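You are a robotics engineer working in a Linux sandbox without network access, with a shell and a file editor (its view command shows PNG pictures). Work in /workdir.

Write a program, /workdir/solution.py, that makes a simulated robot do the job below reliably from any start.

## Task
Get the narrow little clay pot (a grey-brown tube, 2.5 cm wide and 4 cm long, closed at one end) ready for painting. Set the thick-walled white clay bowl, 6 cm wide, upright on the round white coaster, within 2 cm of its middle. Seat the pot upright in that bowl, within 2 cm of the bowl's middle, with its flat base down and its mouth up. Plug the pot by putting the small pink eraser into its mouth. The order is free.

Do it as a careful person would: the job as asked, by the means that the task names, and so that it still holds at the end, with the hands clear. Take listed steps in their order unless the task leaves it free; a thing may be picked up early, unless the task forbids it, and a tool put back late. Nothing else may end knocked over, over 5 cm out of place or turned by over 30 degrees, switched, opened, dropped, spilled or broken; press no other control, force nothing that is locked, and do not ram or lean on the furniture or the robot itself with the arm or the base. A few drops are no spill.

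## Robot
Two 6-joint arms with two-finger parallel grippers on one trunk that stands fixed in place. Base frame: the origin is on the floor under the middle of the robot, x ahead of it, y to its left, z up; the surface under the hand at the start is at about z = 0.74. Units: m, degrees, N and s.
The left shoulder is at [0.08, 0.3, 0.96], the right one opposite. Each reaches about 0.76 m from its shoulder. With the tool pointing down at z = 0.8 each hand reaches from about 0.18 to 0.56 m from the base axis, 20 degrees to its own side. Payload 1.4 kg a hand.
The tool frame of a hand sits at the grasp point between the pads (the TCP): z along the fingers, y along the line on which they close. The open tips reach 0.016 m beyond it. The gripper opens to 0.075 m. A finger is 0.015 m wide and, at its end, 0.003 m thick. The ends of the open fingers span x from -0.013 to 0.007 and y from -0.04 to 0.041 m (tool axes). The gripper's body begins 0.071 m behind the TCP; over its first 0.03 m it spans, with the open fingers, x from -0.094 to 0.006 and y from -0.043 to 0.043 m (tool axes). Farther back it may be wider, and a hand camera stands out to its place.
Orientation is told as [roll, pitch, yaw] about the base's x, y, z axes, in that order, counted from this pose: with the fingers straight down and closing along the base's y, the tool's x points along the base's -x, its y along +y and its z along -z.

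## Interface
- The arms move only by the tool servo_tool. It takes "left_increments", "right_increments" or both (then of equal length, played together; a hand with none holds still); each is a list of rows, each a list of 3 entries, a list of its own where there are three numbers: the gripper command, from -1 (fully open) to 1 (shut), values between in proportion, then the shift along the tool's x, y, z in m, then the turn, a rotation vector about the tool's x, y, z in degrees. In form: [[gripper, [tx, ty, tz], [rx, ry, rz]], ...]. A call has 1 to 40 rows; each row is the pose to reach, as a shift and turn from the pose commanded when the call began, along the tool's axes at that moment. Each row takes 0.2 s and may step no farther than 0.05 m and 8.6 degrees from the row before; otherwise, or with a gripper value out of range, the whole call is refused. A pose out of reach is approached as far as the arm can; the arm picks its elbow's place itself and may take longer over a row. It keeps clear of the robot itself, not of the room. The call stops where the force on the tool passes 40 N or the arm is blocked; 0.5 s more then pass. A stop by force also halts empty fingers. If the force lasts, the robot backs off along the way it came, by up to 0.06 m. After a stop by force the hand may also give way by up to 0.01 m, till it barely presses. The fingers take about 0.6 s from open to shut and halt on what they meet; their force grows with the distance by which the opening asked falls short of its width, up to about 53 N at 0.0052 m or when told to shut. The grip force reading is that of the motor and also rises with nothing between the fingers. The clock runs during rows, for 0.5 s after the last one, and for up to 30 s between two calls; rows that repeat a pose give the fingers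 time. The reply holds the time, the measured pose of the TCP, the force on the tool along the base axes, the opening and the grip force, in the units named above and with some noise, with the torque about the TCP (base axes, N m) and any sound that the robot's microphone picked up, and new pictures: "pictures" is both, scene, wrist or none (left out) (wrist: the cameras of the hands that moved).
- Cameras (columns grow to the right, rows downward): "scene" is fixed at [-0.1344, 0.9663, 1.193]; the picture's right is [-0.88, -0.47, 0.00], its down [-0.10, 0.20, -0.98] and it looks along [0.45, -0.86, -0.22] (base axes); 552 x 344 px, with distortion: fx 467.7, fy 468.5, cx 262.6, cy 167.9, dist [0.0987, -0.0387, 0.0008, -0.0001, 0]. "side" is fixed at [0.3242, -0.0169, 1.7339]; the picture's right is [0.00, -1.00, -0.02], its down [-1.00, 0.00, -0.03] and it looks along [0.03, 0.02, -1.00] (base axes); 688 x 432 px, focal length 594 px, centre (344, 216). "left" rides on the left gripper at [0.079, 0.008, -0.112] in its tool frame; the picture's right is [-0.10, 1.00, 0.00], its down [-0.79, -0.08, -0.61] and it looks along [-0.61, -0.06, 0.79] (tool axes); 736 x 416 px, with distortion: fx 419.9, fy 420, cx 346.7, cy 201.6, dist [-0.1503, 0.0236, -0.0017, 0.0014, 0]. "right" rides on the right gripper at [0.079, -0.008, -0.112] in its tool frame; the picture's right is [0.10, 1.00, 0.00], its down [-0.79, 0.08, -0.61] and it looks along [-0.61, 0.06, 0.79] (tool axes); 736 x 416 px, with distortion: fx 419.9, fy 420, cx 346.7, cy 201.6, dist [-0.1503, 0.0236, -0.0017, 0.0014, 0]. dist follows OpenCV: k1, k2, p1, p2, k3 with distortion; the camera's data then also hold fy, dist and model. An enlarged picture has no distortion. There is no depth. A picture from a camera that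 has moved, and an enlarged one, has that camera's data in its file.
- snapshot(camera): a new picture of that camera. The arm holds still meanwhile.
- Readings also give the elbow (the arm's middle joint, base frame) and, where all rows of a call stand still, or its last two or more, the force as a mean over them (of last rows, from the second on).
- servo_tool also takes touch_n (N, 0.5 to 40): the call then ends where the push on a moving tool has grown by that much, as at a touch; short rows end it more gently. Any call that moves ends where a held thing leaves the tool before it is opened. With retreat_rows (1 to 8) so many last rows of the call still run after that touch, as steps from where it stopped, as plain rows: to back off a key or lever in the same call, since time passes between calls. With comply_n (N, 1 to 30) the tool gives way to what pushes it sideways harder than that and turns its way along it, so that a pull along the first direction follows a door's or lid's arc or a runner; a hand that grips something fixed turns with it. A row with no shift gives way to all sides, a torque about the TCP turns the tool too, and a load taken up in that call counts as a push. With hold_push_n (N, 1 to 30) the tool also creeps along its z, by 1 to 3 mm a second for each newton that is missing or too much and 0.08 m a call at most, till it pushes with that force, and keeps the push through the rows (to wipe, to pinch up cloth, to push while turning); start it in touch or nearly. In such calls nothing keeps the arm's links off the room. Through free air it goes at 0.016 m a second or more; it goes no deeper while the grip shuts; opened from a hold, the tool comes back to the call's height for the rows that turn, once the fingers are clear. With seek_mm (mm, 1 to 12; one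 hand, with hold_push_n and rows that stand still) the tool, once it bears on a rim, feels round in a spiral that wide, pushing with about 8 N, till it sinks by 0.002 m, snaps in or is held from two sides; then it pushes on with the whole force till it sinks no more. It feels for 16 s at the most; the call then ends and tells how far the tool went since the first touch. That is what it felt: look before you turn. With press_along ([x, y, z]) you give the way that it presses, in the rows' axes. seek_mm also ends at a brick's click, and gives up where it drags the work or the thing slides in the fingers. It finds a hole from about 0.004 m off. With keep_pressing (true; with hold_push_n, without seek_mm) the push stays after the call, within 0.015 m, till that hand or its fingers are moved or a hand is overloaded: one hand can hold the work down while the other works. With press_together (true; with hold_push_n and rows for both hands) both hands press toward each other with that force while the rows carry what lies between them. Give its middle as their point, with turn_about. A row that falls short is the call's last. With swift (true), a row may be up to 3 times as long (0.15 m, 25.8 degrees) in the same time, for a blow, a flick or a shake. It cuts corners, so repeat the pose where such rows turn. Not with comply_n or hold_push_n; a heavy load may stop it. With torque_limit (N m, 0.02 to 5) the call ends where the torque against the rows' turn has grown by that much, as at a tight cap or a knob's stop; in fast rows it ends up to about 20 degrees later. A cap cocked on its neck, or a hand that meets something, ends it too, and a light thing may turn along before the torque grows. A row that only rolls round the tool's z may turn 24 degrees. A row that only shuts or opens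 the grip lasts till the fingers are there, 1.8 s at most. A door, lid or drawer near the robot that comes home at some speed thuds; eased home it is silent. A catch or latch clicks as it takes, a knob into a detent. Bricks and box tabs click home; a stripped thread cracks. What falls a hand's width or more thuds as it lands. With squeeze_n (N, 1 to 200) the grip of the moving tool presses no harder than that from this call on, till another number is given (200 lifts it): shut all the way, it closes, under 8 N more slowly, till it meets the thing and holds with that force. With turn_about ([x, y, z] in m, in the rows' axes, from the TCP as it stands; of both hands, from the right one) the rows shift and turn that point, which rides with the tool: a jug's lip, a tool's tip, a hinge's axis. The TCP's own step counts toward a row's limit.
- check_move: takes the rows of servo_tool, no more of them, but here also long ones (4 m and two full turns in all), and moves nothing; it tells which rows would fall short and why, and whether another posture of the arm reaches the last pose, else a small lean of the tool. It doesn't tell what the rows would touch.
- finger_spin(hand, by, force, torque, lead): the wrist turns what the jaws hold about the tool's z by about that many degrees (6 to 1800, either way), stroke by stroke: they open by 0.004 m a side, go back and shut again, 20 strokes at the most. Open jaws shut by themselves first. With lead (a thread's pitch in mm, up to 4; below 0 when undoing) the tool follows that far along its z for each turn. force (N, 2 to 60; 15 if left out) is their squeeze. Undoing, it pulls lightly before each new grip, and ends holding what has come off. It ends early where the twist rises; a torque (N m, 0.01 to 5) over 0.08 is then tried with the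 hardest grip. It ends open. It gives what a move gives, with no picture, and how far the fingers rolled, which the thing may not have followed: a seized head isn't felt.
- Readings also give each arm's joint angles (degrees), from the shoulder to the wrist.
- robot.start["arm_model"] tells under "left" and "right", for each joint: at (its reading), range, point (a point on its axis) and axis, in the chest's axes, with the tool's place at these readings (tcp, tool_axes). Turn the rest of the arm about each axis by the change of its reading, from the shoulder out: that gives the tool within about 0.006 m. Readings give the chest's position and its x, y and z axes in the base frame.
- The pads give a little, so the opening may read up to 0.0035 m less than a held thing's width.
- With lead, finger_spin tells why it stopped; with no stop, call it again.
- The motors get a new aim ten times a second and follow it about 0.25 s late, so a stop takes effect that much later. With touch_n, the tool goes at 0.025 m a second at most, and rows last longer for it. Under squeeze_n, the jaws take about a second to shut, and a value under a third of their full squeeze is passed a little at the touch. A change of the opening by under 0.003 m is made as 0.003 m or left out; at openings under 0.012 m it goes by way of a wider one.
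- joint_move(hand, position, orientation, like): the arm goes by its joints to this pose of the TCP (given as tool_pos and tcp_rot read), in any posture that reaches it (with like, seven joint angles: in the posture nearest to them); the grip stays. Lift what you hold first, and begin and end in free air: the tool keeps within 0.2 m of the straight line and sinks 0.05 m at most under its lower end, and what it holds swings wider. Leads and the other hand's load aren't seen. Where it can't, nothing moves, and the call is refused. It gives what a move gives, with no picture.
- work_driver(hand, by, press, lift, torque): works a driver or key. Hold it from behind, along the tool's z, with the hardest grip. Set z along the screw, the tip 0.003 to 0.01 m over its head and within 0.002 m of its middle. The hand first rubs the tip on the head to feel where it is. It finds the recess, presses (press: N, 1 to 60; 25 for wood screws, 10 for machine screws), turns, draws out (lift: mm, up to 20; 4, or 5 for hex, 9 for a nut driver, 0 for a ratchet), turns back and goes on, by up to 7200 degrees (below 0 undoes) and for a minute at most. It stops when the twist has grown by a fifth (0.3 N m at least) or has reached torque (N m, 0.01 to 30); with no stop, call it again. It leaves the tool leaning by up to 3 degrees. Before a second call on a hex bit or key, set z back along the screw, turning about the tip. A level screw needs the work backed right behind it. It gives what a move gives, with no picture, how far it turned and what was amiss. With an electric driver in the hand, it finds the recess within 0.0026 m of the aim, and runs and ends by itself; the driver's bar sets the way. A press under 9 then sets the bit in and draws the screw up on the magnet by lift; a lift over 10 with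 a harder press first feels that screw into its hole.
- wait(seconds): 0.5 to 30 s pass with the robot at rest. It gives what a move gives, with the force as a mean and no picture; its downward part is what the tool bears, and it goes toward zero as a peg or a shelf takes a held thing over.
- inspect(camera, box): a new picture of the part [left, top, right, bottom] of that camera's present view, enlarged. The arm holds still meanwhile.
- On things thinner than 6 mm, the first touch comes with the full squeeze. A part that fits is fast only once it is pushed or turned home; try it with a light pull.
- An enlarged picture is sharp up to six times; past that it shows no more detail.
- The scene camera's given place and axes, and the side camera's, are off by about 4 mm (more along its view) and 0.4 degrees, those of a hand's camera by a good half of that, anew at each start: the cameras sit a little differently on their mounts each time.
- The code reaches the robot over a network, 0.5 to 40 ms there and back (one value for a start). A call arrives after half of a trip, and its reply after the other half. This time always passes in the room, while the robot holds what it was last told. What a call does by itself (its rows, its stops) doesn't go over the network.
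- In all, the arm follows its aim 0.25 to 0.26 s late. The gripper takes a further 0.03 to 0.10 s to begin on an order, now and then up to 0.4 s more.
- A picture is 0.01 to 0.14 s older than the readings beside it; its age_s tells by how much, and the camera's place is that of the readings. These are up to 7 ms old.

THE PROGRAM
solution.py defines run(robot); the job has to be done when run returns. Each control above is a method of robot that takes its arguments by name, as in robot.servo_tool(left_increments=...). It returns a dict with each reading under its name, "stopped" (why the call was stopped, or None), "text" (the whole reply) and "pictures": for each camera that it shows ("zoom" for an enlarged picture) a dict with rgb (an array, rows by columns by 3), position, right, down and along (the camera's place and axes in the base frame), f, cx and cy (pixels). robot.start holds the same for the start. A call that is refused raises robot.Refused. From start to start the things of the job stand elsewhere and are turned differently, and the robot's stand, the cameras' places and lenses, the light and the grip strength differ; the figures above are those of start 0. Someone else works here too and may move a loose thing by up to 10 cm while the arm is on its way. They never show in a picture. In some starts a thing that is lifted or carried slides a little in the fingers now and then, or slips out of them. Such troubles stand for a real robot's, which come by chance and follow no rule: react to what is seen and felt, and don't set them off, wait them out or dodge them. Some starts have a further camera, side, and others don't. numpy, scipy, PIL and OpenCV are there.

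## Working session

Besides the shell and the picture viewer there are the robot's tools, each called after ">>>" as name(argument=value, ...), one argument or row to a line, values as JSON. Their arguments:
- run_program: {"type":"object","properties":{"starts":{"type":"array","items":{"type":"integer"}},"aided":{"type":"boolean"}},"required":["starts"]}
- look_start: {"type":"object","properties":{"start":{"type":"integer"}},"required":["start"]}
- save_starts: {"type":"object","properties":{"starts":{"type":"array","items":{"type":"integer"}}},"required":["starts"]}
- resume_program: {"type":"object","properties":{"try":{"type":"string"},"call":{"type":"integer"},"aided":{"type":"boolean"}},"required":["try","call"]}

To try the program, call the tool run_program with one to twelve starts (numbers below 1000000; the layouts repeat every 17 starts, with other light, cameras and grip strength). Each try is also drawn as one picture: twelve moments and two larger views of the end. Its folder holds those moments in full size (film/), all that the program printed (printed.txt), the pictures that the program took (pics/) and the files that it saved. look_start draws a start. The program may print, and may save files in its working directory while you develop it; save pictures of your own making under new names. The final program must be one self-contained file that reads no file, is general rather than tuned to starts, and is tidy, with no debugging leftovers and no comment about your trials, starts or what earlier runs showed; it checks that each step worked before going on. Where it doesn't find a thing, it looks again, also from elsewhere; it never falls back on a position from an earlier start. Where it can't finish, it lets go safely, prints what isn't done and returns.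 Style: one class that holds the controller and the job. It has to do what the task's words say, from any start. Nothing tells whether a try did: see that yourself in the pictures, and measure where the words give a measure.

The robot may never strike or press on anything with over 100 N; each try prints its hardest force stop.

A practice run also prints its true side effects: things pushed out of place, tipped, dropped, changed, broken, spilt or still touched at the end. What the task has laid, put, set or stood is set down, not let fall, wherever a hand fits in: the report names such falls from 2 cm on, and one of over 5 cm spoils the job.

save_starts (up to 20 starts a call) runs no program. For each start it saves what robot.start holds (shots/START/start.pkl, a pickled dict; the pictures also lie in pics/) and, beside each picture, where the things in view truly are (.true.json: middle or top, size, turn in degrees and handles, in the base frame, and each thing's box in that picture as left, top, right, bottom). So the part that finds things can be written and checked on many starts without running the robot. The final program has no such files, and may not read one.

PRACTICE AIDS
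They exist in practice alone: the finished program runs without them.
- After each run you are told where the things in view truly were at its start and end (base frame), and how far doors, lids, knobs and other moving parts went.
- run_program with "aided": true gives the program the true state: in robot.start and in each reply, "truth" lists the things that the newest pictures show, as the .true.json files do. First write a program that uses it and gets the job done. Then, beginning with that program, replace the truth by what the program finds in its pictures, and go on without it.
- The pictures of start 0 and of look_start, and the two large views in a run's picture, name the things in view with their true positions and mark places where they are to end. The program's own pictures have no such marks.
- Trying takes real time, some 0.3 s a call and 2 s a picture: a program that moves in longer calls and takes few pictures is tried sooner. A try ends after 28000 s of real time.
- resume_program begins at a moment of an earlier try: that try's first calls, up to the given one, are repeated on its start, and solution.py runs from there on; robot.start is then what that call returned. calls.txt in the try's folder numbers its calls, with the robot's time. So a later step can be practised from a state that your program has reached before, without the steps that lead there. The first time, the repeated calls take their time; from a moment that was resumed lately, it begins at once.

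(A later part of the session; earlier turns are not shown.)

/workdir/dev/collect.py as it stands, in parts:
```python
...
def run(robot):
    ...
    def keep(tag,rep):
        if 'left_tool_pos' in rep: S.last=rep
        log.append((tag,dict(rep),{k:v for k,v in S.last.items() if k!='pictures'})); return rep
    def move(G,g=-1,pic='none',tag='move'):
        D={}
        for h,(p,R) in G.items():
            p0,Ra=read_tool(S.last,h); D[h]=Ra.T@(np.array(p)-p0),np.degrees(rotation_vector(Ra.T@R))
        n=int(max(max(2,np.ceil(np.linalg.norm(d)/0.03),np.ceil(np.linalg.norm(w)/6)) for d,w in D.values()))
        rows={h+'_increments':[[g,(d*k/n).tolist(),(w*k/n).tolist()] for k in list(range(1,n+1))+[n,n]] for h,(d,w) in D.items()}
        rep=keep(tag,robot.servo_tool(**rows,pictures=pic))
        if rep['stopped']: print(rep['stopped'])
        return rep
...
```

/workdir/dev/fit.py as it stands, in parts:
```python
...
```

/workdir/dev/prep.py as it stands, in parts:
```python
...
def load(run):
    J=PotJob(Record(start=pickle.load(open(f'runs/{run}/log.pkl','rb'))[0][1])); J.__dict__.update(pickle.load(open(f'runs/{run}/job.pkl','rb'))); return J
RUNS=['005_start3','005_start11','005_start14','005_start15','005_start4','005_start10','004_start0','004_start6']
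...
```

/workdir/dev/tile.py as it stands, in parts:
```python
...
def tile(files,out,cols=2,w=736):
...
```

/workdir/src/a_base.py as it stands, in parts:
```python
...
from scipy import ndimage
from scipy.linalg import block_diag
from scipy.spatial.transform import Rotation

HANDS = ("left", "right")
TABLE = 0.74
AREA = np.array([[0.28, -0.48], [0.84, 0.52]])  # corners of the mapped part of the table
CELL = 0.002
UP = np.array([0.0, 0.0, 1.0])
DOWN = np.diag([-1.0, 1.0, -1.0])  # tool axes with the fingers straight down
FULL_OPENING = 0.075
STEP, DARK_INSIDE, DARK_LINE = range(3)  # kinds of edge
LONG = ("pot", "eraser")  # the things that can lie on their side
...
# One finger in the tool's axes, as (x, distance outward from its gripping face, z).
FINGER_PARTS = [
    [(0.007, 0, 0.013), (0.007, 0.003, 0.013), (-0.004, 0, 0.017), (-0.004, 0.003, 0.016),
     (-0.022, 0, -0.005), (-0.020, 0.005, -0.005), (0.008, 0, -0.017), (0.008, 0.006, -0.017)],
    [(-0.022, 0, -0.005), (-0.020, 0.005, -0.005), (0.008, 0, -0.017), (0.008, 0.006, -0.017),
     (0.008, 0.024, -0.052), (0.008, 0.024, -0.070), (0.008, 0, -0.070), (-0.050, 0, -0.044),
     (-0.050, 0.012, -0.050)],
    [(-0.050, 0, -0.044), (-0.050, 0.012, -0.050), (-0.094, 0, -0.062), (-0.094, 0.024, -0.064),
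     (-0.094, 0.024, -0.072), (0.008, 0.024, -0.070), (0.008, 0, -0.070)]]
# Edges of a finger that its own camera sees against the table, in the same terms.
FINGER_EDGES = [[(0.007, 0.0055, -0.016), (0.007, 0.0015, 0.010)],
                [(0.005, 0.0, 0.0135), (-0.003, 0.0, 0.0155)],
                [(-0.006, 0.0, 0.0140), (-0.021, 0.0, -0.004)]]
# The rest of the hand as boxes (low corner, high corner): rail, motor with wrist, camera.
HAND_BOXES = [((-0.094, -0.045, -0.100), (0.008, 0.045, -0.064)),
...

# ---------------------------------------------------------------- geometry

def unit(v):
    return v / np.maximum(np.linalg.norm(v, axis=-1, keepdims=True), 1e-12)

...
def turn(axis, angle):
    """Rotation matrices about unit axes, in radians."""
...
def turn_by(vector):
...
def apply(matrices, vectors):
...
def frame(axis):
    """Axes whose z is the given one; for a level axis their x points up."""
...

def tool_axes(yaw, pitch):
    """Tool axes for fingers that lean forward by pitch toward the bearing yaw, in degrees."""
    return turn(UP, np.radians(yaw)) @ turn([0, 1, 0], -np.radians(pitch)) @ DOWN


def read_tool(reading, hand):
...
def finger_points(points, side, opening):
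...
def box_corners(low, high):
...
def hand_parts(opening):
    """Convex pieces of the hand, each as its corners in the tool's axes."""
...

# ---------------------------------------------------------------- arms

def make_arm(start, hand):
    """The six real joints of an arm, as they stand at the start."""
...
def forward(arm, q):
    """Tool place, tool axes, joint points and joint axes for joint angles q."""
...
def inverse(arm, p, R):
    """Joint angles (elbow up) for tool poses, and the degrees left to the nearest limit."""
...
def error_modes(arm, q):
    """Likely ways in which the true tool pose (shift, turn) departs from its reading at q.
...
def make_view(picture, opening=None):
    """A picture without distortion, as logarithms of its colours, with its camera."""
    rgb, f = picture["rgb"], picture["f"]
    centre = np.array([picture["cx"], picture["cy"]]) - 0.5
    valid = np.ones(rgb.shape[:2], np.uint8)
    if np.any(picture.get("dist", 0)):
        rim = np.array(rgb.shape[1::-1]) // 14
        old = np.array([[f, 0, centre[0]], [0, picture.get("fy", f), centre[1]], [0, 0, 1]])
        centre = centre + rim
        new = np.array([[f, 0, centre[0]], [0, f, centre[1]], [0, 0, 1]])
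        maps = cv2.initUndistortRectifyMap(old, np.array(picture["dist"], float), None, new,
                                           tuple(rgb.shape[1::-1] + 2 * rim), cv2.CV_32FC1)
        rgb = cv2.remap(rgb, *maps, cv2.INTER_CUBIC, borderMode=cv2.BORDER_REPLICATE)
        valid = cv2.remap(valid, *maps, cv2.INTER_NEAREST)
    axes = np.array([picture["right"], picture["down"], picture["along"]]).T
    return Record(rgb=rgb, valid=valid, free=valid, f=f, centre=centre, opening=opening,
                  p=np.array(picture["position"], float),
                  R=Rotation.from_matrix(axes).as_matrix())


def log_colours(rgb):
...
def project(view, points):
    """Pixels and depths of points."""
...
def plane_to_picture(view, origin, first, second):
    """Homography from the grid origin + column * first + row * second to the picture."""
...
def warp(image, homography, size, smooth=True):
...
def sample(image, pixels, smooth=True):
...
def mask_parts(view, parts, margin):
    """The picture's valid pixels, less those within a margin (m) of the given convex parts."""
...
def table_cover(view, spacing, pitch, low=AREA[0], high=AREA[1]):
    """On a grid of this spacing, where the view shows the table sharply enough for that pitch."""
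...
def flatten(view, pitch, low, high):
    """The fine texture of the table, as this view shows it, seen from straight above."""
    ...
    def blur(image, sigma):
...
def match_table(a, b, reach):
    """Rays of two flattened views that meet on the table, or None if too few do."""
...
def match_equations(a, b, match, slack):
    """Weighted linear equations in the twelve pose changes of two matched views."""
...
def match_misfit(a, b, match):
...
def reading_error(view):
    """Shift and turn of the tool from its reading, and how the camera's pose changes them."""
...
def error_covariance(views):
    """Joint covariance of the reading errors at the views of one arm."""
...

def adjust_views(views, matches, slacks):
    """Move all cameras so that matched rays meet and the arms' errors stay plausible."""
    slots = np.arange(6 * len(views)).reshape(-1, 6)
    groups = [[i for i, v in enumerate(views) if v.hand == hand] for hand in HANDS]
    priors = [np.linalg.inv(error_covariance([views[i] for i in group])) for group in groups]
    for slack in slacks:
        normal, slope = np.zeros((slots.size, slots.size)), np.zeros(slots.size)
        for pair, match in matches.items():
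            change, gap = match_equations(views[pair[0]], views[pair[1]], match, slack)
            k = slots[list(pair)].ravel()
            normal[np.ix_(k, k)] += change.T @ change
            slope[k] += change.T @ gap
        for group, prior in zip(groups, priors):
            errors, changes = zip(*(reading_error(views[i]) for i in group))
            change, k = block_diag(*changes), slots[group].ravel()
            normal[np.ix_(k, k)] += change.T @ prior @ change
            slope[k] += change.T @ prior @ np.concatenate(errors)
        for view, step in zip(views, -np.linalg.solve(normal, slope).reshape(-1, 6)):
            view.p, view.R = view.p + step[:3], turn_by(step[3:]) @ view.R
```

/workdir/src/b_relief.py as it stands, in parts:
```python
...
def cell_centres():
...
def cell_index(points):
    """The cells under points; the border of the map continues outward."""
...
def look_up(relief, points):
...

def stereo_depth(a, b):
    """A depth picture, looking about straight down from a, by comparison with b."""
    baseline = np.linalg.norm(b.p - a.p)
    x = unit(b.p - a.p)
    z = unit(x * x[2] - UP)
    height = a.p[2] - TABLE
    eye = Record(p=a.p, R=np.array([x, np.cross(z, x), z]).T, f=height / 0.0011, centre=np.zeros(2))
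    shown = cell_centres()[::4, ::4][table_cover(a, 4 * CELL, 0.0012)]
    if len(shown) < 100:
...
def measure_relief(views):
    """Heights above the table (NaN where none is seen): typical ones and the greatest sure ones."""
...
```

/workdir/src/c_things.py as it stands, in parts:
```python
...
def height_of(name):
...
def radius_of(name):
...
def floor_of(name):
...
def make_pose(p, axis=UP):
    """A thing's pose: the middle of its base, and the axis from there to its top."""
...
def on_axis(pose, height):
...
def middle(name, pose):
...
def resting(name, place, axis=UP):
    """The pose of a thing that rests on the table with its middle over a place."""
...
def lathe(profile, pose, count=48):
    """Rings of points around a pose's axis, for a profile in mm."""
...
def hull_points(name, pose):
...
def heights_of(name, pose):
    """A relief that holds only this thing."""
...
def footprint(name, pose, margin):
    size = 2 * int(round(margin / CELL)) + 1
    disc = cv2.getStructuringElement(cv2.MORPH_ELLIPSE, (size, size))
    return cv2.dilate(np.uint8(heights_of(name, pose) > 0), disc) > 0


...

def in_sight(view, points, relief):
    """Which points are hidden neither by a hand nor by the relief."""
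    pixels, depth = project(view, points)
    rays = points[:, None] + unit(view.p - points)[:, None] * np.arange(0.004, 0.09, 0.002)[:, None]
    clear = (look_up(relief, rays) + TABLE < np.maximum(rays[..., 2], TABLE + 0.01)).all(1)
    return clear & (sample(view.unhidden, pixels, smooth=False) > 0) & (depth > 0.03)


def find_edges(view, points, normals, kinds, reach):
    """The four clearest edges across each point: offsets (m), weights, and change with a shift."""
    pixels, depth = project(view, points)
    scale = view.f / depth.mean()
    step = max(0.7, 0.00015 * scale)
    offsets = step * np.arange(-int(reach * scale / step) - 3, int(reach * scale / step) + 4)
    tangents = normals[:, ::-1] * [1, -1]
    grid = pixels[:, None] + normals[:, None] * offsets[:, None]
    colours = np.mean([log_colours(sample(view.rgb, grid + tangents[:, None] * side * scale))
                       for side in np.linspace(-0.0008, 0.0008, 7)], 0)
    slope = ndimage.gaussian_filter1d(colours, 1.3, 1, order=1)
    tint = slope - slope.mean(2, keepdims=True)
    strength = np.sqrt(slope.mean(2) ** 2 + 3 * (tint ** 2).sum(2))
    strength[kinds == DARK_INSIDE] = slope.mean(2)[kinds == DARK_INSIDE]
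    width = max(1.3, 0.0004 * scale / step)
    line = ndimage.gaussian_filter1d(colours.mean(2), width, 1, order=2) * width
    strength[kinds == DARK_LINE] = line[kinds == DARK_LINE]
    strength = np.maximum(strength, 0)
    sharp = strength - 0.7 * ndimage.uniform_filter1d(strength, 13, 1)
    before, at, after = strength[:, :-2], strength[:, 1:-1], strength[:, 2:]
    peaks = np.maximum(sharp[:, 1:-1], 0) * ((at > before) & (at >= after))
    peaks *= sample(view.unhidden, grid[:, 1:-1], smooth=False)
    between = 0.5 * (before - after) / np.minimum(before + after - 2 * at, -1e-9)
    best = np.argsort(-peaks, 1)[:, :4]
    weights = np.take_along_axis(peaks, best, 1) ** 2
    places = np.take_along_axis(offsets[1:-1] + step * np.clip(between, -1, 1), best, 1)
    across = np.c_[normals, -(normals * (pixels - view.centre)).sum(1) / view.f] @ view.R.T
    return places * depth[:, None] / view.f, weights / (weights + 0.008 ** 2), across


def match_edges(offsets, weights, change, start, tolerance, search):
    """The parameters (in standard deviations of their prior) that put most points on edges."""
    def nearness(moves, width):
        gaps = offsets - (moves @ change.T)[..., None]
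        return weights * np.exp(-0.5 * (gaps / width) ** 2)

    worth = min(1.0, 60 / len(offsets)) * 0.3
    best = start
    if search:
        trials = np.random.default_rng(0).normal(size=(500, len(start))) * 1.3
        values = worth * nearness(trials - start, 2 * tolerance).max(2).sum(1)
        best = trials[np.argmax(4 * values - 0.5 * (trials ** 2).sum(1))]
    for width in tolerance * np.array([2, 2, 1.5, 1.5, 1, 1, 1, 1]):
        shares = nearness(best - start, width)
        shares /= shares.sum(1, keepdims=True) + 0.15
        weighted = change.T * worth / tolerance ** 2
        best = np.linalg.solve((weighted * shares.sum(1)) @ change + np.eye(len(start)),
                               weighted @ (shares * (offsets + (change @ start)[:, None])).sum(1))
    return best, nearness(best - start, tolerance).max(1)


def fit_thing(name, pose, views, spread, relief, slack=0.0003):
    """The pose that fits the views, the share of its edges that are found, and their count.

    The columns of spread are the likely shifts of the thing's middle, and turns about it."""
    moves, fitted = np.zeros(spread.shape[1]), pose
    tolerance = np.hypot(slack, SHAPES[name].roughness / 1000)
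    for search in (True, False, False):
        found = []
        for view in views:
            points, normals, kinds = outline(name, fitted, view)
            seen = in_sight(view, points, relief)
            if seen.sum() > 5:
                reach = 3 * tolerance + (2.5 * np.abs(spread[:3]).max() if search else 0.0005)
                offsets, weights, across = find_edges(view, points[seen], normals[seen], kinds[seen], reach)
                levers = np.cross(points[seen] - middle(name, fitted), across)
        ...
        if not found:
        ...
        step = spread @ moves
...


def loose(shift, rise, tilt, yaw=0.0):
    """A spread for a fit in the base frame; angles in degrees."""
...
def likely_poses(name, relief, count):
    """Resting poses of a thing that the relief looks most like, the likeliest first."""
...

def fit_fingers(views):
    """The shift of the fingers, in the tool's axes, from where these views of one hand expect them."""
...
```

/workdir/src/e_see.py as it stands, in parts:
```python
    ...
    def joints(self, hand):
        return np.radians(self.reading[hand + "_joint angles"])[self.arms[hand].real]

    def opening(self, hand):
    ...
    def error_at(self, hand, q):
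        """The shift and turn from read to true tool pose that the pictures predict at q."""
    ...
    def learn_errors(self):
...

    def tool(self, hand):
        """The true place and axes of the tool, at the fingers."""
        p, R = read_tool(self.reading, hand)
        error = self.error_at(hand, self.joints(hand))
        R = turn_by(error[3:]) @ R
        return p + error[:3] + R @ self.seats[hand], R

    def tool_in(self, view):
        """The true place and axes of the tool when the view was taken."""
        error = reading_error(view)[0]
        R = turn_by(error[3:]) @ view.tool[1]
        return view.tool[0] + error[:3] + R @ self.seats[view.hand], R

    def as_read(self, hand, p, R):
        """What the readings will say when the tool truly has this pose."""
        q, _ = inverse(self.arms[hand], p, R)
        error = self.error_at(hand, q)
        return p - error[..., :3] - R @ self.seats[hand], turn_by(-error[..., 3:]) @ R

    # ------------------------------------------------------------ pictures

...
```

View /workdir/view/a.png

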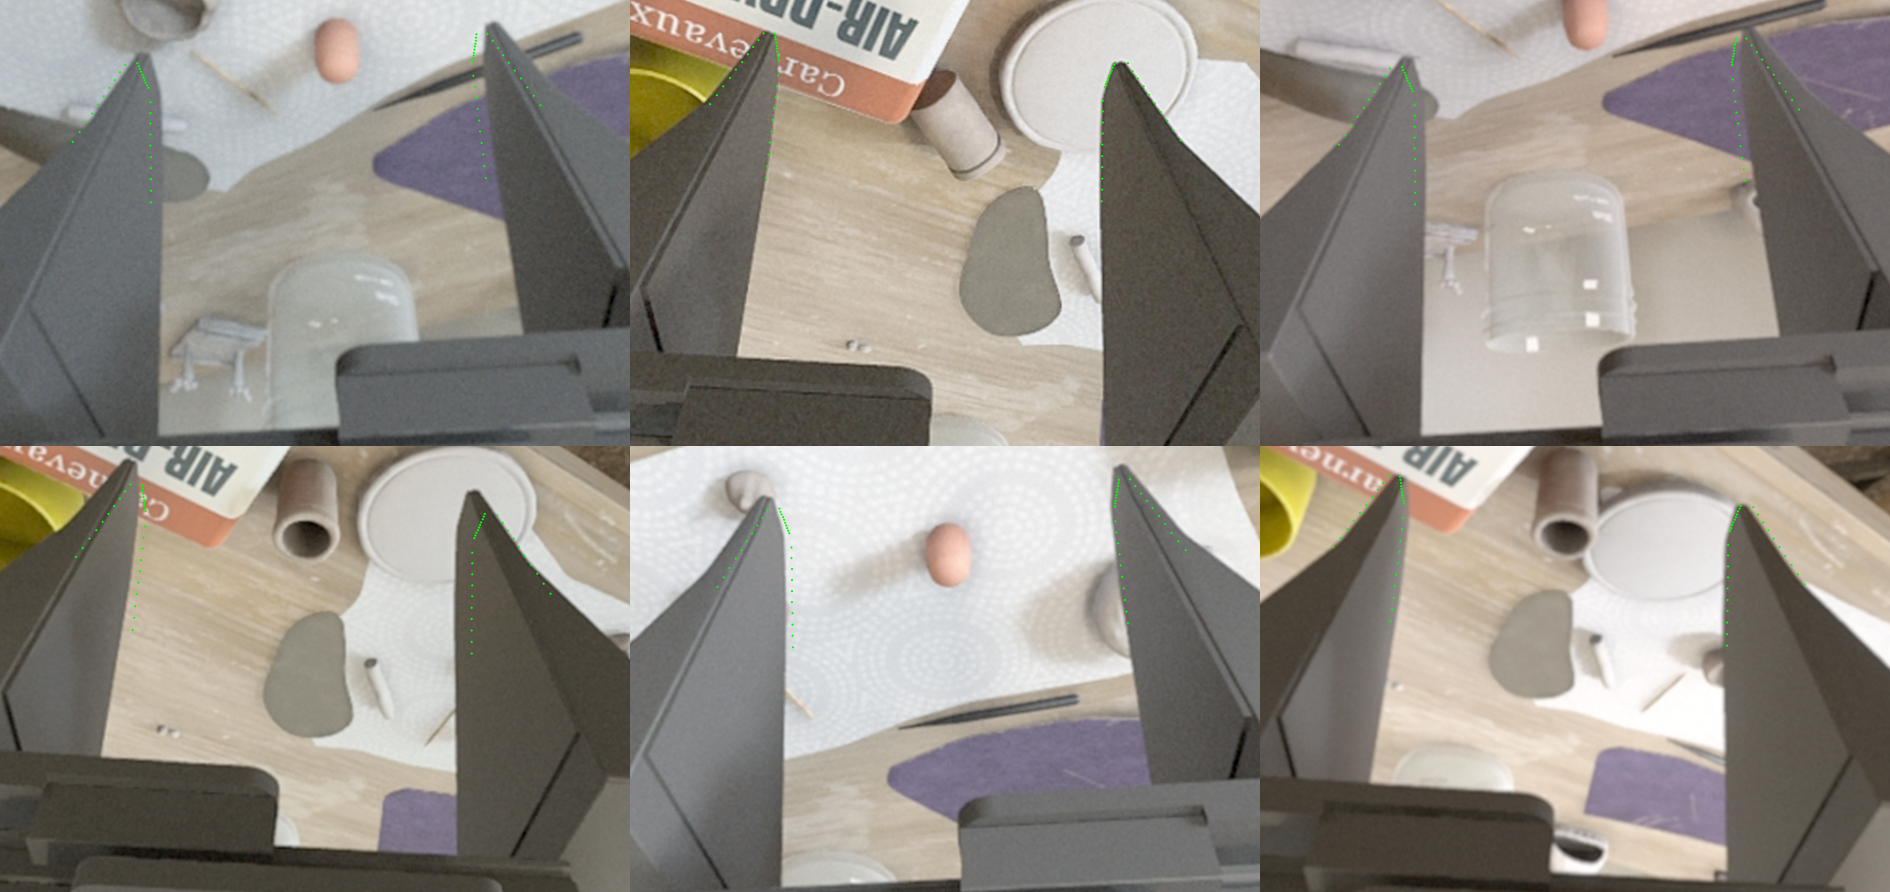

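```bash
cd /workdir && python - <<'E'
s=open('src/c_things.py').read()
a=s.index('def fit_fingers')
s=s[:a]+'''def fit_fingers(view, p, R):
    """The shift of the open fingers, in the tool's axes, from where their camera expects them."""
    edges = np.array([np.linspace(*finger_points(edge, side, view.opening), 10)
                      for side in (-1, 1) for edge in FINGER_EDGES])
    moves, spread = np.zeros(3), 0.002
    for search in (True, False, False):
        points = p + (edges + spread * moves) @ R.T
        normals = unit(np.gradient(project(view, points)[0], axis=1))[..., ::-1] * [1, -1]
        offsets, weights, across = find_edges(view, points.reshape(-1, 3), normals.reshape(-1, 2),
                                              np.full(edges[..., 0].size, STEP), 0.008)
        moves, hits = match_edges(offsets, weights, spread * across @ R, moves, 0.0003, search)
    return spread * moves, hits.mean()
'''
open('src/c_things.py','w').write(s)
s=open('src/a_base.py').read()
s=s.replace("valid=valid, free=valid, f=f, centre=centre, opening=opening,\n                  p=","valid=valid, free=valid, unhidden=valid, f=f, centre=centre,\n                  opening=opening, p=")
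open('src/a_base.py','w').write(s)
E
cat > dev/calf.py <<'E'
import sys; sys.path.insert(0,'/workdir/dev')
import prep
from fit import *
D=[]
for n in range(37):
    st=pickle.load(open(f'shots/{n}/start.pkl','rb'))
    for h in HANDS: D.append((h,make_view(st['pictures'][h],st[h+'_grip_width']),*read_tool(st,h)))
FINGER_EDGES[:]=[[(0.007,0.0070,-0.018),(0.007,0.0035,0.009)],[(0.005,0,0.0135),(-0.003,0,0.0155)],[(-0.007,0,0.0130),(-0.021,0,-0.004)]]
for it in range(6):
    E=np.array(FINGER_EDGES); N=np.eye(18)/.002**2; b=np.zeros(18); S=[]
    for h,v,p,R in D:
        seat,hit=fit_fingers(v,p,R); S.append(np.r_[seat*1e3,hit,h=='left'])
        if hit<.4: continue
        rows=[];y=[]
        for side in (-1,1):
            for k,e in enumerate(FINGER_EDGES):
                pts=p+(np.linspace(*finger_points(e,side,v.opening),10)+seat)@R.T
                n=unit(np.gradient(project(v,pts)[0],axis=0))[...,::-1]*[1,-1]
                off,w,ac=find_edges(v,pts,n,np.zeros(10),.003); sc=w*np.exp(-.5*(off/.0008)**2); j=sc.argmax(1); ac=ac@R
                for i in range(10):
                    row=np.zeros((3,2,3)); t=i/9; g=ac[i]*[1,side,1]; row[k,0]=g*(1-t); row[k,1]=g*t; ww=np.sqrt(sc[i,j[i]])/.0005
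                    rows.append(np.r_[row.ravel(),ac[i]]*ww); y.append((off[i,j[i]]+ac[i]@seat)*ww)
        A=np.array(rows); H=A.T@A; H[-3:,-3:]+=np.eye(3)/.002**2; g=A.T@np.array(y)
        K=H[:-3,-3:]@np.linalg.inv(H[-3:,-3:]); N+=H[:-3,:-3]-K@H[-3:,:-3]; b+=g[:-3]-K@g[-3:]
    fix=np.zeros((3,2,3)); fix[1:,:,1]=1e12; fix[0,:,0]=1e12; fix[0,:,2]=1e9
    FINGER_EDGES[:]=(E+np.linalg.solve(N+np.diag(fix.ravel()),b).reshape(3,2,3)).tolist(); S=np.array(S)
    print(np.round(np.array(FINGER_EDGES)*1e3,1).reshape(-1,3).tolist(),'\n  ',S[S[:,4]==1].mean(0),S[S[:,4]==0].mean(0),S.std(0),np.sort(S[:,3])[:6])
for run in RUNS[:6]:
    L=pickle.load(open(f'runs/{run}/log.pkl','rb'))
    for h in HANDS:
        r=[fit_fingers(make_view(r['pictures'][h],s[h+'_grip_width']),*read_tool(s,h)) for t,r,s in L if h in r['pictures'] and s[h+'_grip_width']>.07]
        print(run,h,*[np.round(np.r_[a*1e3,c],1) for a,c in r])
E
python dev/calf.py
```

```text
[[7.0, 8.0, -18.0], [7.0, 3.1, 9.0], [5.5, -0.0, 15.3], [-2.9, -0.0, 15.9], [-7.1, -0.0, 13.1], [-21.2, -0.0, -3.8]] 
   [-0.09 -0.64  0.46  0.75  1.  ] [-0.55 -0.25  1.43  0.74  0.  ] [2.05 1.71 2.29 0.05 0.5 ] [0.38 0.65 0.67 0.68 0.7  0.7 ]
[[7.0, 8.5, -18.0], [7.0, 3.0, 9.0], [5.5, -0.0, 15.5], [-2.9, -0.0, 15.9], [-7.2, -0.0, 13.1], [-21.2, -0.0, -3.8]] 
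   [-0.08 -0.72 -0.27  0.89  1.  ] [-0.64 -0.26  0.5   0.84  0.  ] [2.05 1.76 2.31 0.06 0.5 ] [0.58 0.75 0.77 0.77 0.78 0.79]
[[7.0, 8.6, -18.0], [7.0, 3.0, 9.0], [5.5, -0.0, 15.5], [-2.9, -0.0, 15.9], [-7.2, -0.0, 13.1], [-21.2, -0.0, -3.8]] 
   [-0.2  -0.72 -0.38  0.89  1.  ] [-0.76 -0.26  0.39  0.84  0.  ] [2.05 1.75 2.3  0.06 0.5 ] [0.58 0.77 0.77 0.78 0.78 0.8 ]
[[7.0, 8.6, -18.0], [7.0, 3.0, 9.0], [5.5, -0.0, 15.5], [-2.9, -0.0, 15.9], [-7.2, -0.0, 13.1], [-21.2, -0.0, -3.8]] 
   [-0.22 -0.72 -0.39  0.89  1.  ] [-0.78 -0.26  0.38  0.84  0.  ] [2.05 1.75 2.3  0.05 0.5 ] [0.57 0.77 0.77 0.78 0.78 0.79]
[[7.0, 8.7, -18.0], [7.0, 3.0, 9.0], [5.5, -0.0, 15.5], [-2.9, -0.0, 15.9], [-7.2, -0.0, 13.1], [-21.2, -0.0, -3.8]] 
   [-0.23 -0.72 -0.39  0.88  1.  ] [-0.79 -0.26  0.38  0.84  0.  ] [2.05 1.75 2.3  0.05 0.5 ] [0.57 0.77 0.77 0.78 0.78 0.79]
[[7.0, 8.7, -18.0], [7.0, 3.0, 9.0], [5.5, -0.0, 15.5], [-2.9, -0.0, 15.9], [-7.2, -0.0, 13.1], [-21.2, -0.0, -3.8]] 
   [-0.23 -0.72 -0.39  0.88  1.  ] [-0.79 -0.26  0.38  0.84  0.  ] [2.05 1.75 2.3  0.05 0.5 ] [0.57 0.77 0.77 0.78 0.78 0.79]
005_start3 left [-0.6  2.5 -0.1  0.9] [-0.7  2.5  0.2  0.9] [-0.1  2.5  0.3  0.9] [-0.8  2.7  0.2  0.9] [ 0.   2.8 -0.4  0.9] [-1.   2.6 -0.2  0.9]
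005_start3 right [-2.  -0.4 -1.3  0.9] [-1.6 -0.  -1.1  0.8] [-1.1 -0.1 -1.1  0.9] [-1.5 -0.2 -1.   0.8] [-1.8 -0.2 -1.1  0.9] [-1.4 -0.2 -1.1  0.8]
005_start11 left [-1.1  2.8  1.6  0.9] [-1.   2.6  1.5  0.8] [-0.6  2.   0.7  0.9] [-1.3  2.7  0.2  0.9] [-0.7  2.6  1.3  0.9] [-1.8  2.7  0.5  0.8]
005_start11 right [ 0.2 -2.3  6.3  0.8] [-0.  -2.4  6.1  0.8] [ 0.1 -2.8  6.1  0.8] [ 0.4 -3.4  5.9  0.8] [-0.1 -2.8  5.6  0.9] [ 0.6 -3.2  5.7  0.9]
005_start14 left [ 1.4 -0.9 -0.3  0.9] [ 2.3 -1.6  0.1  0.8] [ 1.6 -1.1 -1.1  0.9] [ 1.9 -0.7 -2.1  0.9] [ 1.7 -1.4 -1.1  0.9] [ 1.8 -0.5 -1.6  0.8]
005_start14 right [-3.1  0.9  2.5  0.8] [-3.3  0.9  2.8  0.7] [-3.5  0.7  2.1  0.7] [-3.4  0.2  2.5  0.8] [-3.6  0.3  1.7  0.8] [-3.4  0.5  2.2  0.8]
005_start15 left [ 2.6  3.3 -3.7  0.9] [ 2.7  3.1 -3.8  0.9] [ 3.2  2.7 -4.   0.9] [ 2.9  3.1 -3.8  0.9] [-1.3  0.4  4.   0.6] [ 2.8  3.2 -4.2  0.9]
005_start15 right [-1.   0.6  1.7  0.8] [-1.1  0.8  1.6  0.9] [-0.8  0.7  1.3  0.8] [-0.5  0.2  1.7  0.8] [-0.7  0.9  1.5  0.9] [-0.6  0.6  1.5  0.8]
005_start4 left [-0.3  0.6 -2.2  0.9] [-0.3  0.5 -2.3  0.9] [ 0.4  1.3 -1.7  0.8] [ 0.1  1.  -1.8  0.8] [ 0.2  1.4 -2.2  0.9] [ 0.2  1.  -1.5  0.9]
005_start4 right [ 2.8  0.4 -3.5  0.9] [ 3.1  0.3 -3.4  0.8] [ 2.7  0.7 -3.7  0.9] [ 3.   1.2 -3.9  0.8] [ 2.7  0.5 -3.6  0.8] [ 2.7  0.7 -3.9  0.9]
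005_start10 left [-1.4 -1.2  0.3  0.9] [-1.7 -0.9  0.6  0.9] [-1.7 -0.9  0.4  0.9] [-1.4 -1.1  0.2  0.9] [-1.5 -1.   0.4  0.9] [-1.5 -1.2  0.2  0.9]
005_start10 right [ 0.8 -3.4 -1.2  0.8] [ 0.1 -3.5 -1.7  0.9] [ 0.1 -2.8 -0.9  0.8] [ 0.  -3.2 -1.6  0.7] [-0.1 -3.  -2.   0.9] [ 0.3 -3.2 -2.   0.8]
```

```bash
cd /workdir && python - <<'E'
s=open('src/a_base.py').read()
a=s.index('FINGER_EDGES = '); b=s.index('# The rest of the hand')
s=s[:a]+'''FINGER_EDGES = [[(0.0070, 0.0087, -0.0180), (0.0070, 0.0030, 0.0090)],
                [(0.0050, 0.0, 0.0155), (-0.0033, 0.0, 0.0159)],
                [(-0.0076, 0.0, 0.0131), (-0.0216, 0.0, -0.0038)]]
'''+s[b:]
a=s.index('FINGER_PARTS = '); b=s.index('# Edges of a finger')
s=s[:a]+'''FINGER_PARTS = [
    [(0.007, 0, 0.015), (0.007, 0.002, 0.014), (-0.004, 0, 0.0165), (-0.004, 0.002, 0.016),
     (-0.022, 0, -0.004), (-0.020, 0.005, -0.005), (0.007, 0, -0.018), (0.007, 0.008, -0.018)],
    [(-0.022, 0, -0.004), (-0.020, 0.005, -0.005), (0.007, 0, -0.018), (0.007, 0.008, -0.018),
     (0.008, 0.024, -0.052), (0.008, 0.024, -0.070), (0.008, 0, -0.070), (-0.050, 0, -0.044),
     (-0.050, 0.012, -0.050)],
    [(-0.050, 0, -0.044), (-0.050, 0.012, -0.050), (-0.094, 0, -0.062), (-0.094, 0.024, -0.064),
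     (-0.094, 0.024, -0.072), (0.008, 0.024, -0.070), (0.008, 0, -0.070)]]
'''+s[b:]
s=s.replace("valid=valid, free=valid, unhidden=valid, f=f, centre=centre,\n                  opening=opening, p=","valid=valid, free=valid, f=f, centre=centre, opening=opening,\n                  p=")
s=s.replace("from scipy.spatial.transform import Rotation","from scipy.spatial import ConvexHull\nfrom scipy.spatial.transform import Rotation")
a=s.index('def adjust_views')
s=s[:a]+'''def adjust_views(views, first, matches, slacks):
    """Move the cameras from the first on, so that rays meet and the arms' errors stay plausible."""
    slots = np.arange(6 * len(views)).reshape(-1, 6)
    groups = [[i for i, v in enumerate(views) if v.hand == hand] for hand in HANDS]
    priors = [np.linalg.inv(error_covariance([views[i] for i in group])) for group in groups]
    for slack in slacks:
        normal, slope = np.zeros((slots.size, slots.size)), np.zeros(slots.size)
        for pair, match in matches.items():
            change, gap = match_equations(views[pair[0]], views[pair[1]], match, slack)
            k = slots[list(pair)].ravel()
            normal[np.ix_(k, k)] += change.T @ change
            slope[k] += change.T @ gap
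        for group, prior in zip(groups, priors):
            errors, changes = zip(*(reading_error(views[i]) for i in group))
            change, k = block_diag(*changes), slots[group].ravel()
            normal[np.ix_(k, k)] += change.T @ prior @ change
            slope[k] += change.T @ prior @ np.concatenate(errors)
        steps = -np.linalg.solve(normal[6 * first:, 6 * first:], slope[6 * first:])
        for view, step in zip(views[first:], steps.reshape(-1, 6)):
            view.p, view.R = view.p + step[:3], turn_by(step[3:]) @ view.R
'''
s=s.replace('''def tool_axes(yaw, pitch):''','''def turn_onto(start, end):
    """The least rotation that takes one direction to another."""
    return turn(unit(np.cross(start, end)), np.arccos(np.clip(start @ end, -1, 1)))


def degrees_between(a, b):
    return np.degrees(np.arccos(np.clip((a * b).sum(-1), -1, 1)))


def tool_axes(yaw, pitch):''')
s=s.replace('''

# ---------------------------------------------------------------- arms''','''

def hand_points(opening):
    """Points all over the hand, and how much farther than the finger tips each is to keep off."""
    points = []
    for corners in hand_parts(opening):
        share = np.linspace(0, 1, 21)[:, None, None, None]
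        lines = (share * corners[:, None] + (1 - share) * corners).reshape(-1, 3)
        spacing = 0.005 if corners[:, 2].max() > 0 else 0.018
        points += [corners, lines[np.unique(np.round(lines / spacing), axis=0, return_index=True)[1]]]
    points = np.vstack(points)
    return points, np.clip(0.06 * (np.linalg.norm(points * [1, 0, 1], axis=1) - 0.025), 0, 0.006)


def blocked(parts, eyes, points, margin):
    """Which lines from eyes to points pass within a margin of one of the convex parts."""
    hit = False
    for planes in parts:
        start = points @ planes[:, :3].T + planes[:, 3] - margin
        rate = (eyes - points) @ planes[:, :3].T
        crossing = -start / np.where(rate == 0, 1e-12, rate)
        hit = hit | (np.where(rate < 0, crossing, 0).max(-1) < np.where(rate < 0, 1, crossing).min(-1))
    return hit


def faces(corners):
    return ConvexHull(corners).equations


# ---------------------------------------------------------------- arms''')
open('src/a_base.py','w').write(s)

s=open('src/c_things.py').read()
a=s.index('def in_sight'); b=s.index('def find_edges')
s=s[:a]+'''def over_relief(eyes, points, relief):
    """Which lines from eyes to points pass over the relief."""
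    steps = np.arange(0.004, 0.15, 0.003)[:, None]
    rays = points[..., None, :] + unit(eyes - points)[..., None, :] * steps
    ahead = steps[:, 0] < np.linalg.norm(eyes - points, axis=-1)[..., None] - 0.03
    return (look_up(relief, rays) * ahead < np.maximum(rays[..., 2] - TABLE, 0.01)).all(-1)


def in_sight(view, points, relief):
    """Which points the view shows, hidden neither by a hand nor by the relief."""
    pixels, depth = project(view, points)
    inside = (sample(view.valid, pixels, smooth=False) > 0) & (depth > 0.03)
    return inside & over_relief(view.p, points, relief) & ~blocked(view.parts, view.p, points, 0.0007)


'''+s[b:]
s=s.replace("sample(view.unhidden, grid","sample(view.valid, grid")
a=s.index('def match_edges'); b=s.index('def fit_thing')
s=s[:a]+'''def match_edges(offsets, weights, change, start, tolerance, search):
    """The parameters (in standard deviations of their prior) that put most points on edges."""
    def nearness(moves, width):
        gaps = offsets - ((moves - start) @ change.T)[..., None]
        return weights * np.exp(-0.5 * (gaps / width) ** 2)

    def value(moves, width):
        return 4 * worth * nearness(moves, width).max(-1).sum(-1) - 0.5 * (moves ** 2).sum(-1)

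    def refine(moves):
        weighted = change.T * worth / tolerance ** 2
        for width in tolerance * np.array([2, 2, 1.5, 1.5, 1, 1, 1, 1]):
            shares = nearness(moves, width)
            shares /= shares.sum(1, keepdims=True) + 0.15
            moves = np.linalg.solve((weighted * shares.sum(1)) @ change + np.eye(len(start)),
                                    weighted @ (shares * (offsets + (change @ start)[:, None])).sum(1))
        return moves

    worth = 0.3 * min(1.0, 60 / len(offsets))
    starts = [start]
    if search:
        trials = np.random.default_rng(0).normal(size=(800, len(start))) * 1.3
        starts += list(trials[np.argsort(-value(trials, 2 * tolerance))[:6]])
    best = max(map(refine, starts), key=lambda moves: value(moves, tolerance))
    return best, nearness(best, tolerance).max(1)


'''+s[b:]
s=s.replace('''    size = 2 * int(round(margin / CELL)) + 1
    disc = cv2.getStructuringElement(cv2.MORPH_ELLIPSE, (size, size))
    return cv2.dilate(np.uint8(heights_of(name, pose) > 0), disc) > 0
''','''    return widen(heights_of(name, pose), margin) > 0
''')
s+='''

def best_views(views, name, pose, relief, count):
    """The views that show a thing most fully and largest."""
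    size = np.array([radius_of(name), height_of(name)]) * 1000
    points = lathe([size * (1, 0.4), size * (1, 0.9)], pose, 8).reshape(-1, 3)
    worth = [in_sight(view, points, relief).mean() * view.f / np.linalg.norm(view.p - pose.p)
             for view in views]
    return [views[i] for i in np.argsort(worth)[::-1][:count] if worth[i] > 0]


def redness(views, point):
    """How much redder than its picture a point looks, in the median of the views."""
    values = []
    for view in views:
        pixel, depth = project(view, point)
        patch = pixel + np.mgrid[-2:3, -2:3].T * 0.0012 * view.f / depth
        here, around = log_colours(sample(view.rgb, patch)), log_colours(view.rgb[::8, ::8].copy())
        values.append(np.median(here @ [1, -1, 0]) - np.median(around @ [1, -1, 0]))
    return np.median(values) if values else 0.0
'''
open('src/c_things.py','w').write(s)

s=open('src/b_relief.py').read()
s=s.replace('''def stereo_depth(a, b):''','''def widen(relief, margin):
    """The greatest value within a margin of each cell."""
    cells = int(round(margin / CELL))
    disc = np.hypot(*np.mgrid[-cells:cells + 1, -cells:cells + 1]) < cells + 0.4
    return cv2.dilate(np.float32(relief), np.uint8(disc))


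def stereo_depth(a, b):''')
s+='''

def fill_unseen(relief):
    """Small gaps get the height of what is beside them; wide ones count as tall, except in front."""
    unseen = np.isnan(relief)
    wide = widen(widen(~unseen, 0.012) == 0, 0.012) > 0
    behind_edge = np.cumsum(~unseen, axis=0) > 20
    relief = np.nan_to_num(relief)
    return np.where(wide & behind_edge, 0.19, np.where(unseen, widen(relief, 0.004), relief))


def plain_spots(views, relief, count):
    """Places apart from each other where the table is bare and free of marks, the best first."""
    grid = np.r_[AREA[0] + CELL / 2, TABLE], [0, CELL, 0], [CELL, 0, 0]
    pictures = [np.where(table_cover(view, CELL, 0.001)[..., None],
                         warp(log_colours(view.rgb), plane_to_picture(view, *grid), relief.shape[::-1]),
                         np.nan) for view in views]
    marks = np.nan_to_num([np.linalg.norm(cv2.Laplacian(cv2.blur(picture, (2, 2)), -1), axis=2)
                           for picture in pictures], nan=-1)
    marks = marks.clip(0).sum(0) / np.maximum((marks >= 0).sum(0), 1)
    unseen = widen(widen(~np.isnan(relief), 0.006) == 0, 0.056) > 0
    heights = np.nan_to_num(relief)
    cost = 3 * widen(marks, 0.026) + 100 * widen(cv2.blur(heights, (5, 5)), 0.026) + 10 * widen(heights, 0.06)
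    cost[unseen | (widen(heights, 0.036) > 0.008)] = np.inf
    centres, spots = cell_centres(), []
    cost[(centres[..., 0] > 0.64) | (np.abs(centres[..., 1]) > 0.32)] = np.inf
    while len(spots) < count and np.isfinite(cost.min()):
        spots.append((centres.reshape(-1, 2)[cost.argmin()], cost.min()))
        cost[np.linalg.norm(centres - spots[-1][0], axis=2) < 0.04] = np.inf
    return spots


def clearance(relief):
    """A function that tells, up to 24 mm, how far points keep from the relief."""
    widths = [0.0, 0.002, 0.004, 0.006, 0.008, 0.012, 0.018, 0.024]
    relief = np.where(relief < 0.0045, -0.004, relief)
    layers = [widen(relief, width).ravel() for width in widths]

    def of(points):
        cells = np.ravel_multi_index(cell_index(points), relief.shape)
        height, gap = np.float32(points[..., 2] - TABLE), np.float32(widths[-1])
        for layer, beside in zip(layers, [-1.0] + widths):
            gap = np.minimum(gap, np.maximum(height - layer[cells], beside))
        return gap
    return of
'''
open('src/b_relief.py','w').write(s)
E
cat > src/d_head.py <<'E'


# ---------------------------------------------------------------- grips

def nominal_grips(name):
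    """Poses of a thing in the tool's axes, in arrays by grasp and by lean of the fingers."""
    heights, depths = np.array(GRASPS[name]).T[:, :, None, None]
    axis = np.stack([-np.sin(LEANS), 0 * LEANS, -np.cos(LEANS)], -1) + 0 * heights
    return Record(p=[PAD_MIDDLE, 0, 0] + depths * UP - heights * axis, axis=axis)


def tool_poses(grip, pose):
    """For each spin about the thing's axis, the tool's pose that has the thing at a pose."""
    across = unit([0, 1, 0] - grip.axis * grip.axis[..., 1:2])
    back = np.stack([np.cross(across, grip.axis), across, grip.axis], -2)
    R = frame(pose.axis) @ turn(UP, SPINS) @ back[..., None, :, :]
    return pose.p - apply(R, grip.p[..., None, :]), R


def in_tool(pose, p, R):
    return make_pose((pose.p - p) @ R, pose.axis @ R)


def in_base(grip, p, R):
    return make_pose(p + R @ grip.p, R @ grip.axis)


def is_upright(pose, degrees=25):
    return degrees_between(pose.axis, UP) < degrees


def apart(a, b):
    return np.linalg.norm((a - b)[:2])


class PotJob:
    """The controller of both arms, and the job."""

    def __init__(self, robot):
        self.robot = robot
        self.reading = robot.start
        self.arms = {hand: make_arm(robot.start, hand) for hand in HANDS}
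        self.views, self.errors = [], {}
        self.seat_fits = {hand: [] for hand in HANDS}
        self.seats = {hand: np.zeros(3) for hand in HANDS}  # fingers, from where the camera expects them
        self.grips = {hand: -1.0 for hand in HANDS}
        self.clutter = np.full(cell_centres().shape[:2], 0.19)  # relief without the job's things
        self.spots = []
        self.things = {}  # name: pose, for the things that stand or lie somewhere
        self.held = None

    @staticmethod
    def other(hand):
        return HANDS[hand == "left"]
E
python - <<'E'
s=open('/workdir/src/e_see.py').read()
a=s.index("    # ------------------------------------------------------------ pictures")
s=s[:a]+'''    def held_pose(self):
        return in_base(self.held.grip, *self.tool(self.held.hand))

    def hand_corners(self, hand):
        p, R = self.tool(hand)
        return [p + part @ R.T for part in hand_parts(self.opening(hand))]

    # ------------------------------------------------------------ pictures

    def mask(self, view):
        """Note what the two hands, and a thing that they hold, hide in a view."""
        own, other = self.hand_corners(view.hand)[:-2], self.hand_corners(self.other(view.hand))
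        held = [] if self.held is None else [hull_points(self.held.name, self.held_pose())]
        view.parts = [faces(corners) for corners in own + other]
        view.free = mask_parts(view, own + held, 0.0035) & mask_parts(view, other, 0.012)

    def new_view(self, picture, hand):
        """A hand camera's picture, placed as well as is known before matching it."""
        view = make_view(picture, self.opening(hand))
        view.hand, view.q, view.tool = hand, self.joints(hand), read_tool(self.reading, hand)
        if view.opening > FULL_OPENING - 0.003:
            seat, share = fit_fingers(view, *view.tool)
            if share > 0.65:
                self.seat_fits[hand].append(seat)
                self.seats[hand] = np.median(self.seat_fits[hand], axis=0)
        view.modes = error_modes(self.arms[hand], view.q)
        view.read_p, view.read_R = view.p, view.R
        error = self.error_at(hand, view.q)
        view.R = turn_by(error[3:]) @ view.R
        view.p = view.tool[0] + error[:3] + turn_by(error[3:]) @ (view.p - view.tool[0])
        self.mask(view)
        return view

    def locate(self, new, passes):
        """Fix the poses of new views by the table, in passes of (pitch, reach), and keep them."""
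        views, first, matches = self.views + new, len(self.views), {}
        for pitch, reach in passes:
            covers = np.array([table_cover(view, 0.008, pitch) for view in views])
            for j in range(first, len(views)):
                shared = (covers[:j] & covers[j]).sum((1, 2))
                order = [i for i in np.argsort(-shared) if shared[i] > 40]
                same = [i for i in order if views[i].hand == views[j].hand]
                for i in same[:4] + [i for i in order if i not in same][:2]:
                    cells = np.argwhere(covers[i] & covers[j])
                    low, high = AREA[0] + 0.008 * (cells.min(0) - 1), AREA[0] + 0.008 * (cells.max(0) + 1)
                    match = match_table(*(flatten(views[k], pitch, low, high) for k in (i, j)),
                                        int(reach / pitch))
                    if match is not None:
                        matches[i, j] = match
            adjust_views(views, first, matches, (27, 9, 3, 1, 1) if reach > 0.01 else (4, 1, 1))
            matches = {(i, j): match for (i, j), match in matches.items()
                       if match_misfit(views[i], views[j], match) < 1.5 * match.pitch}
        for j, view in enumerate(new, first):
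            view.matched = sum(len(match.rays[0]) for pair, match in matches.items() if j in pair)
        self.views += [view for view in new if view.matched >= 30 or not first]
        self.learn_errors()

    def look(self, hand, target):
        """An enlarged picture of a place by this hand's camera, with the camera's true pose."""
        picture = self.note(self.robot.snapshot(camera=hand))["pictures"][hand]
        view = self.new_view(picture, hand)
        self.locate([view], CLOSE_PASSES)
        if view.matched < 30:
            view = self.new_view(picture, hand)
            view.matched = 0
        self.mask(view)
        pixel, depth = project(view, target)
        size = np.array(picture["rgb"].shape[1::-1])
        half = size / 2 * np.clip(0.1 * view.f / depth / size[1], 1 / 6, 1)
        centre = np.clip(pixel - view.centre + (picture["cx"], picture["cy"]), half, size - half)
        if half[1] < 0.3 * size[1]:
            box = np.r_[centre - half, centre + half].astype(int).tolist()
            zoom = make_view(self.robot.inspect(camera=hand, box=box)["pictures"]["zoom"])
            view = Record(**{**vars(view), "rgb": zoom.rgb, "valid": zoom.valid, "f": zoom.f,
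                             "centre": zoom.centre})
        return view

    # ------------------------------------------------------------ finding the things

    def relief(self, *without):
        """The heights of all that is on the table, but for the things named."""
        return np.max([self.clutter] + [heights_of(name, pose) for name, pose in self.things.items()
                                        if name not in without], axis=0)

    def survey(self, tour):
        """Look over the table with both hands; measure its relief and find the things."""
        views = []
        for k, (x, y, z, yaw, pitch) in enumerate(tour):
            goals = {hand: (np.array([x, side * y, z]), tool_axes(side * yaw, pitch))
                     for hand, side in zip(HANDS, (1, -1))}
            if k == 0:
                for hand in HANDS:
                    self.travel(hand, *goals[hand])
            self.grips = dict.fromkeys(HANDS, 1.0 if 0 < k < len(tour) - 1 else -1.0)
            self.glide(goals, rests=4)
            for hand in HANDS:
                picture = self.note(self.robot.snapshot(camera=hand))["pictures"][hand]
                views.append(self.new_view(picture, hand))
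        self.locate(views, SURVEY_PASSES)
        typical, greatest = measure_relief(views)
        self.clutter, self.spots = fill_unseen(greatest), plain_spots(views, typical, 20)
        known, self.things = self.things, {}
        for name in ("bowl", "coaster", "pot", "eraser"):
            pose = self.find(name, known.get(name), views, typical)
            if pose is not None:
                self.things[name] = pose
                self.erase(name, pose)

    def erase(self, name, pose):
        """Take a thing out of the clutter, with its blurred border but without its neighbours."""
        top = hull_points(name, pose)[:, 2].max() - TABLE
        near = footprint(name, pose, 0.012) & (self.clutter < top + 0.008)
        neighbours = widen(np.where(near, 0, self.clutter), 0.01) * ~footprint(name, pose, 0.002)
        self.clutter = np.where(near, np.minimum(self.clutter, neighbours), self.clutter)

    def find(self, name, last, views, heights):
        """A thing's pose in the views of a survey, or None."""
        guesses = [] if last is None else [(last, 0.1)]
        if name == "coaster" and "bowl" in self.things:
            guesses.append((resting(name, self.things["bowl"].p), 0.2))
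        for pose, cost in likely_poses(name, heights, 6):
            guesses.append((pose, cost))
            if name != "coaster":
                guesses.append((resting(name, middle(name, pose), -pose.axis), cost))
        best, best_value = None, -np.inf
        for pose, cost in guesses:
            relief = np.where(footprint(name, pose, 0.008), 0, np.nan_to_num(heights))
            seeing = best_views(views, name, pose, relief, 6)
            fit = fit_thing(name, pose, seeing, loose(0.003, 0.001, 1.5, 10), relief, 0.0006)
            if name == "eraser" and redness(seeing, middle(name, fit.pose)) < 0.15:
                continue
            if fit.share > FOUND[name] and fit.share - cost > best_value:
                best, best_value = fit.pose, fit.share - cost
        return best

    def refit(self, name, views, spread):
        """Measure a thing on the table anew; False if it is not where it was."""
        if self.held is not None:
            held = faces(hull_points(self.held.name, self.held_pose()))
            views = [Record(**{**vars(view), "parts": view.parts + [held]}) for view in views]
        fit = fit_thing(name, self.things[name], views, spread, self.relief(name))
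        if fit.share < FOUND[name] or fit.count < 15:
            return False
        self.things[name] = fit.pose
        return True
'''
open('/workdir/src/e_see.py','w').write(s)
E
cat > src/f_move.py <<'E'

    # ------------------------------------------------------------ moving

    def note(self, reply):
        if "left_tool_pos" in reply:
            self.reading = reply
        return reply

    def way(self, hand, start, end):
        """Poses as read along a straight line, turning as the joints would and within their range."""
        arm, share = self.arms[hand], np.linspace(0, 1, 25)[:, None]
        first, last = inverse(arm, *start)[0], inverse(arm, *end)[0]
        R = forward(arm, first + share * (last - first))[1]
        q, _ = inverse(arm, start[0] + share * (end[0] - start[0]), R)
        return forward(arm, np.clip(q, *arm.limits.T))[:2]

    def glide(self, goals, step=0.03, rests=1, **options):
        """Move the hands straight to true poses, at so many metres a row."""
        ways = {hand: self.way(hand, read_tool(self.reading, hand), self.as_read(hand, *goal))
                for hand, goal in goals.items()}
        rows = np.max([np.maximum(np.linalg.norm(np.diff(p, axis=0), axis=1) / step,
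                                  np.linalg.norm(np.diff(R, axis=0), axis=(1, 2)) / np.radians(7))
                       for p, R in ways.values()], axis=0)
        along = np.r_[0, np.cumsum(rows + 1e-6)]
        marks = np.linspace(0, along[-1], int(along[-1]) + 2)[1:]
        for part in np.array_split(marks, len(marks) // 24 + 1):
            part, increments = np.r_[part, [part[-1]] * rests], {}
            for hand, (p, R) in ways.items():
                here, axes = read_tool(self.reading, hand)
                shifts = (interp1d(along, p, axis=0)(part) - here) @ axes
                turns = Slerp(along, Rotation.from_matrix(axes.T @ R))(part).as_rotvec(degrees=True)
                increments[hand + "_increments"] = [[self.grips[hand], shift, turning] for shift, turning
                                                    in zip(shifts.tolist(), turns.tolist())]
            if self.note(self.robot.servo_tool(**increments, pictures="none", **options))["stopped"]:
                return False
        return self.held is None or self.holding()

    def holding(self):
        return abs(self.opening(self.held.hand) - self.held.width) < 0.005

    def set_fingers(self, hand, opening, **options):
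        self.grips[hand] = float(np.clip(1 - 2 * opening / FULL_OPENING, -1, 1))
        rows = [[self.grips[hand], [0, 0, 0], [0, 0, 0]]] * 3
        self.note(self.robot.servo_tool(**{hand + "_increments": rows}, pictures="none", **options))

    def raise_hand(self, hand, rise, step=0.01):
        p, R = self.tool(hand)
        return self.glide({hand: (p + rise * UP, R)}, step)

    def obstacles(self, hand, *without):
        """The relief, with the other hand and its forearm as a tall block."""
        other = self.other(hand)
        p, R = self.tool(other)
        joints = forward(self.arms[other], self.joints(other))[2]
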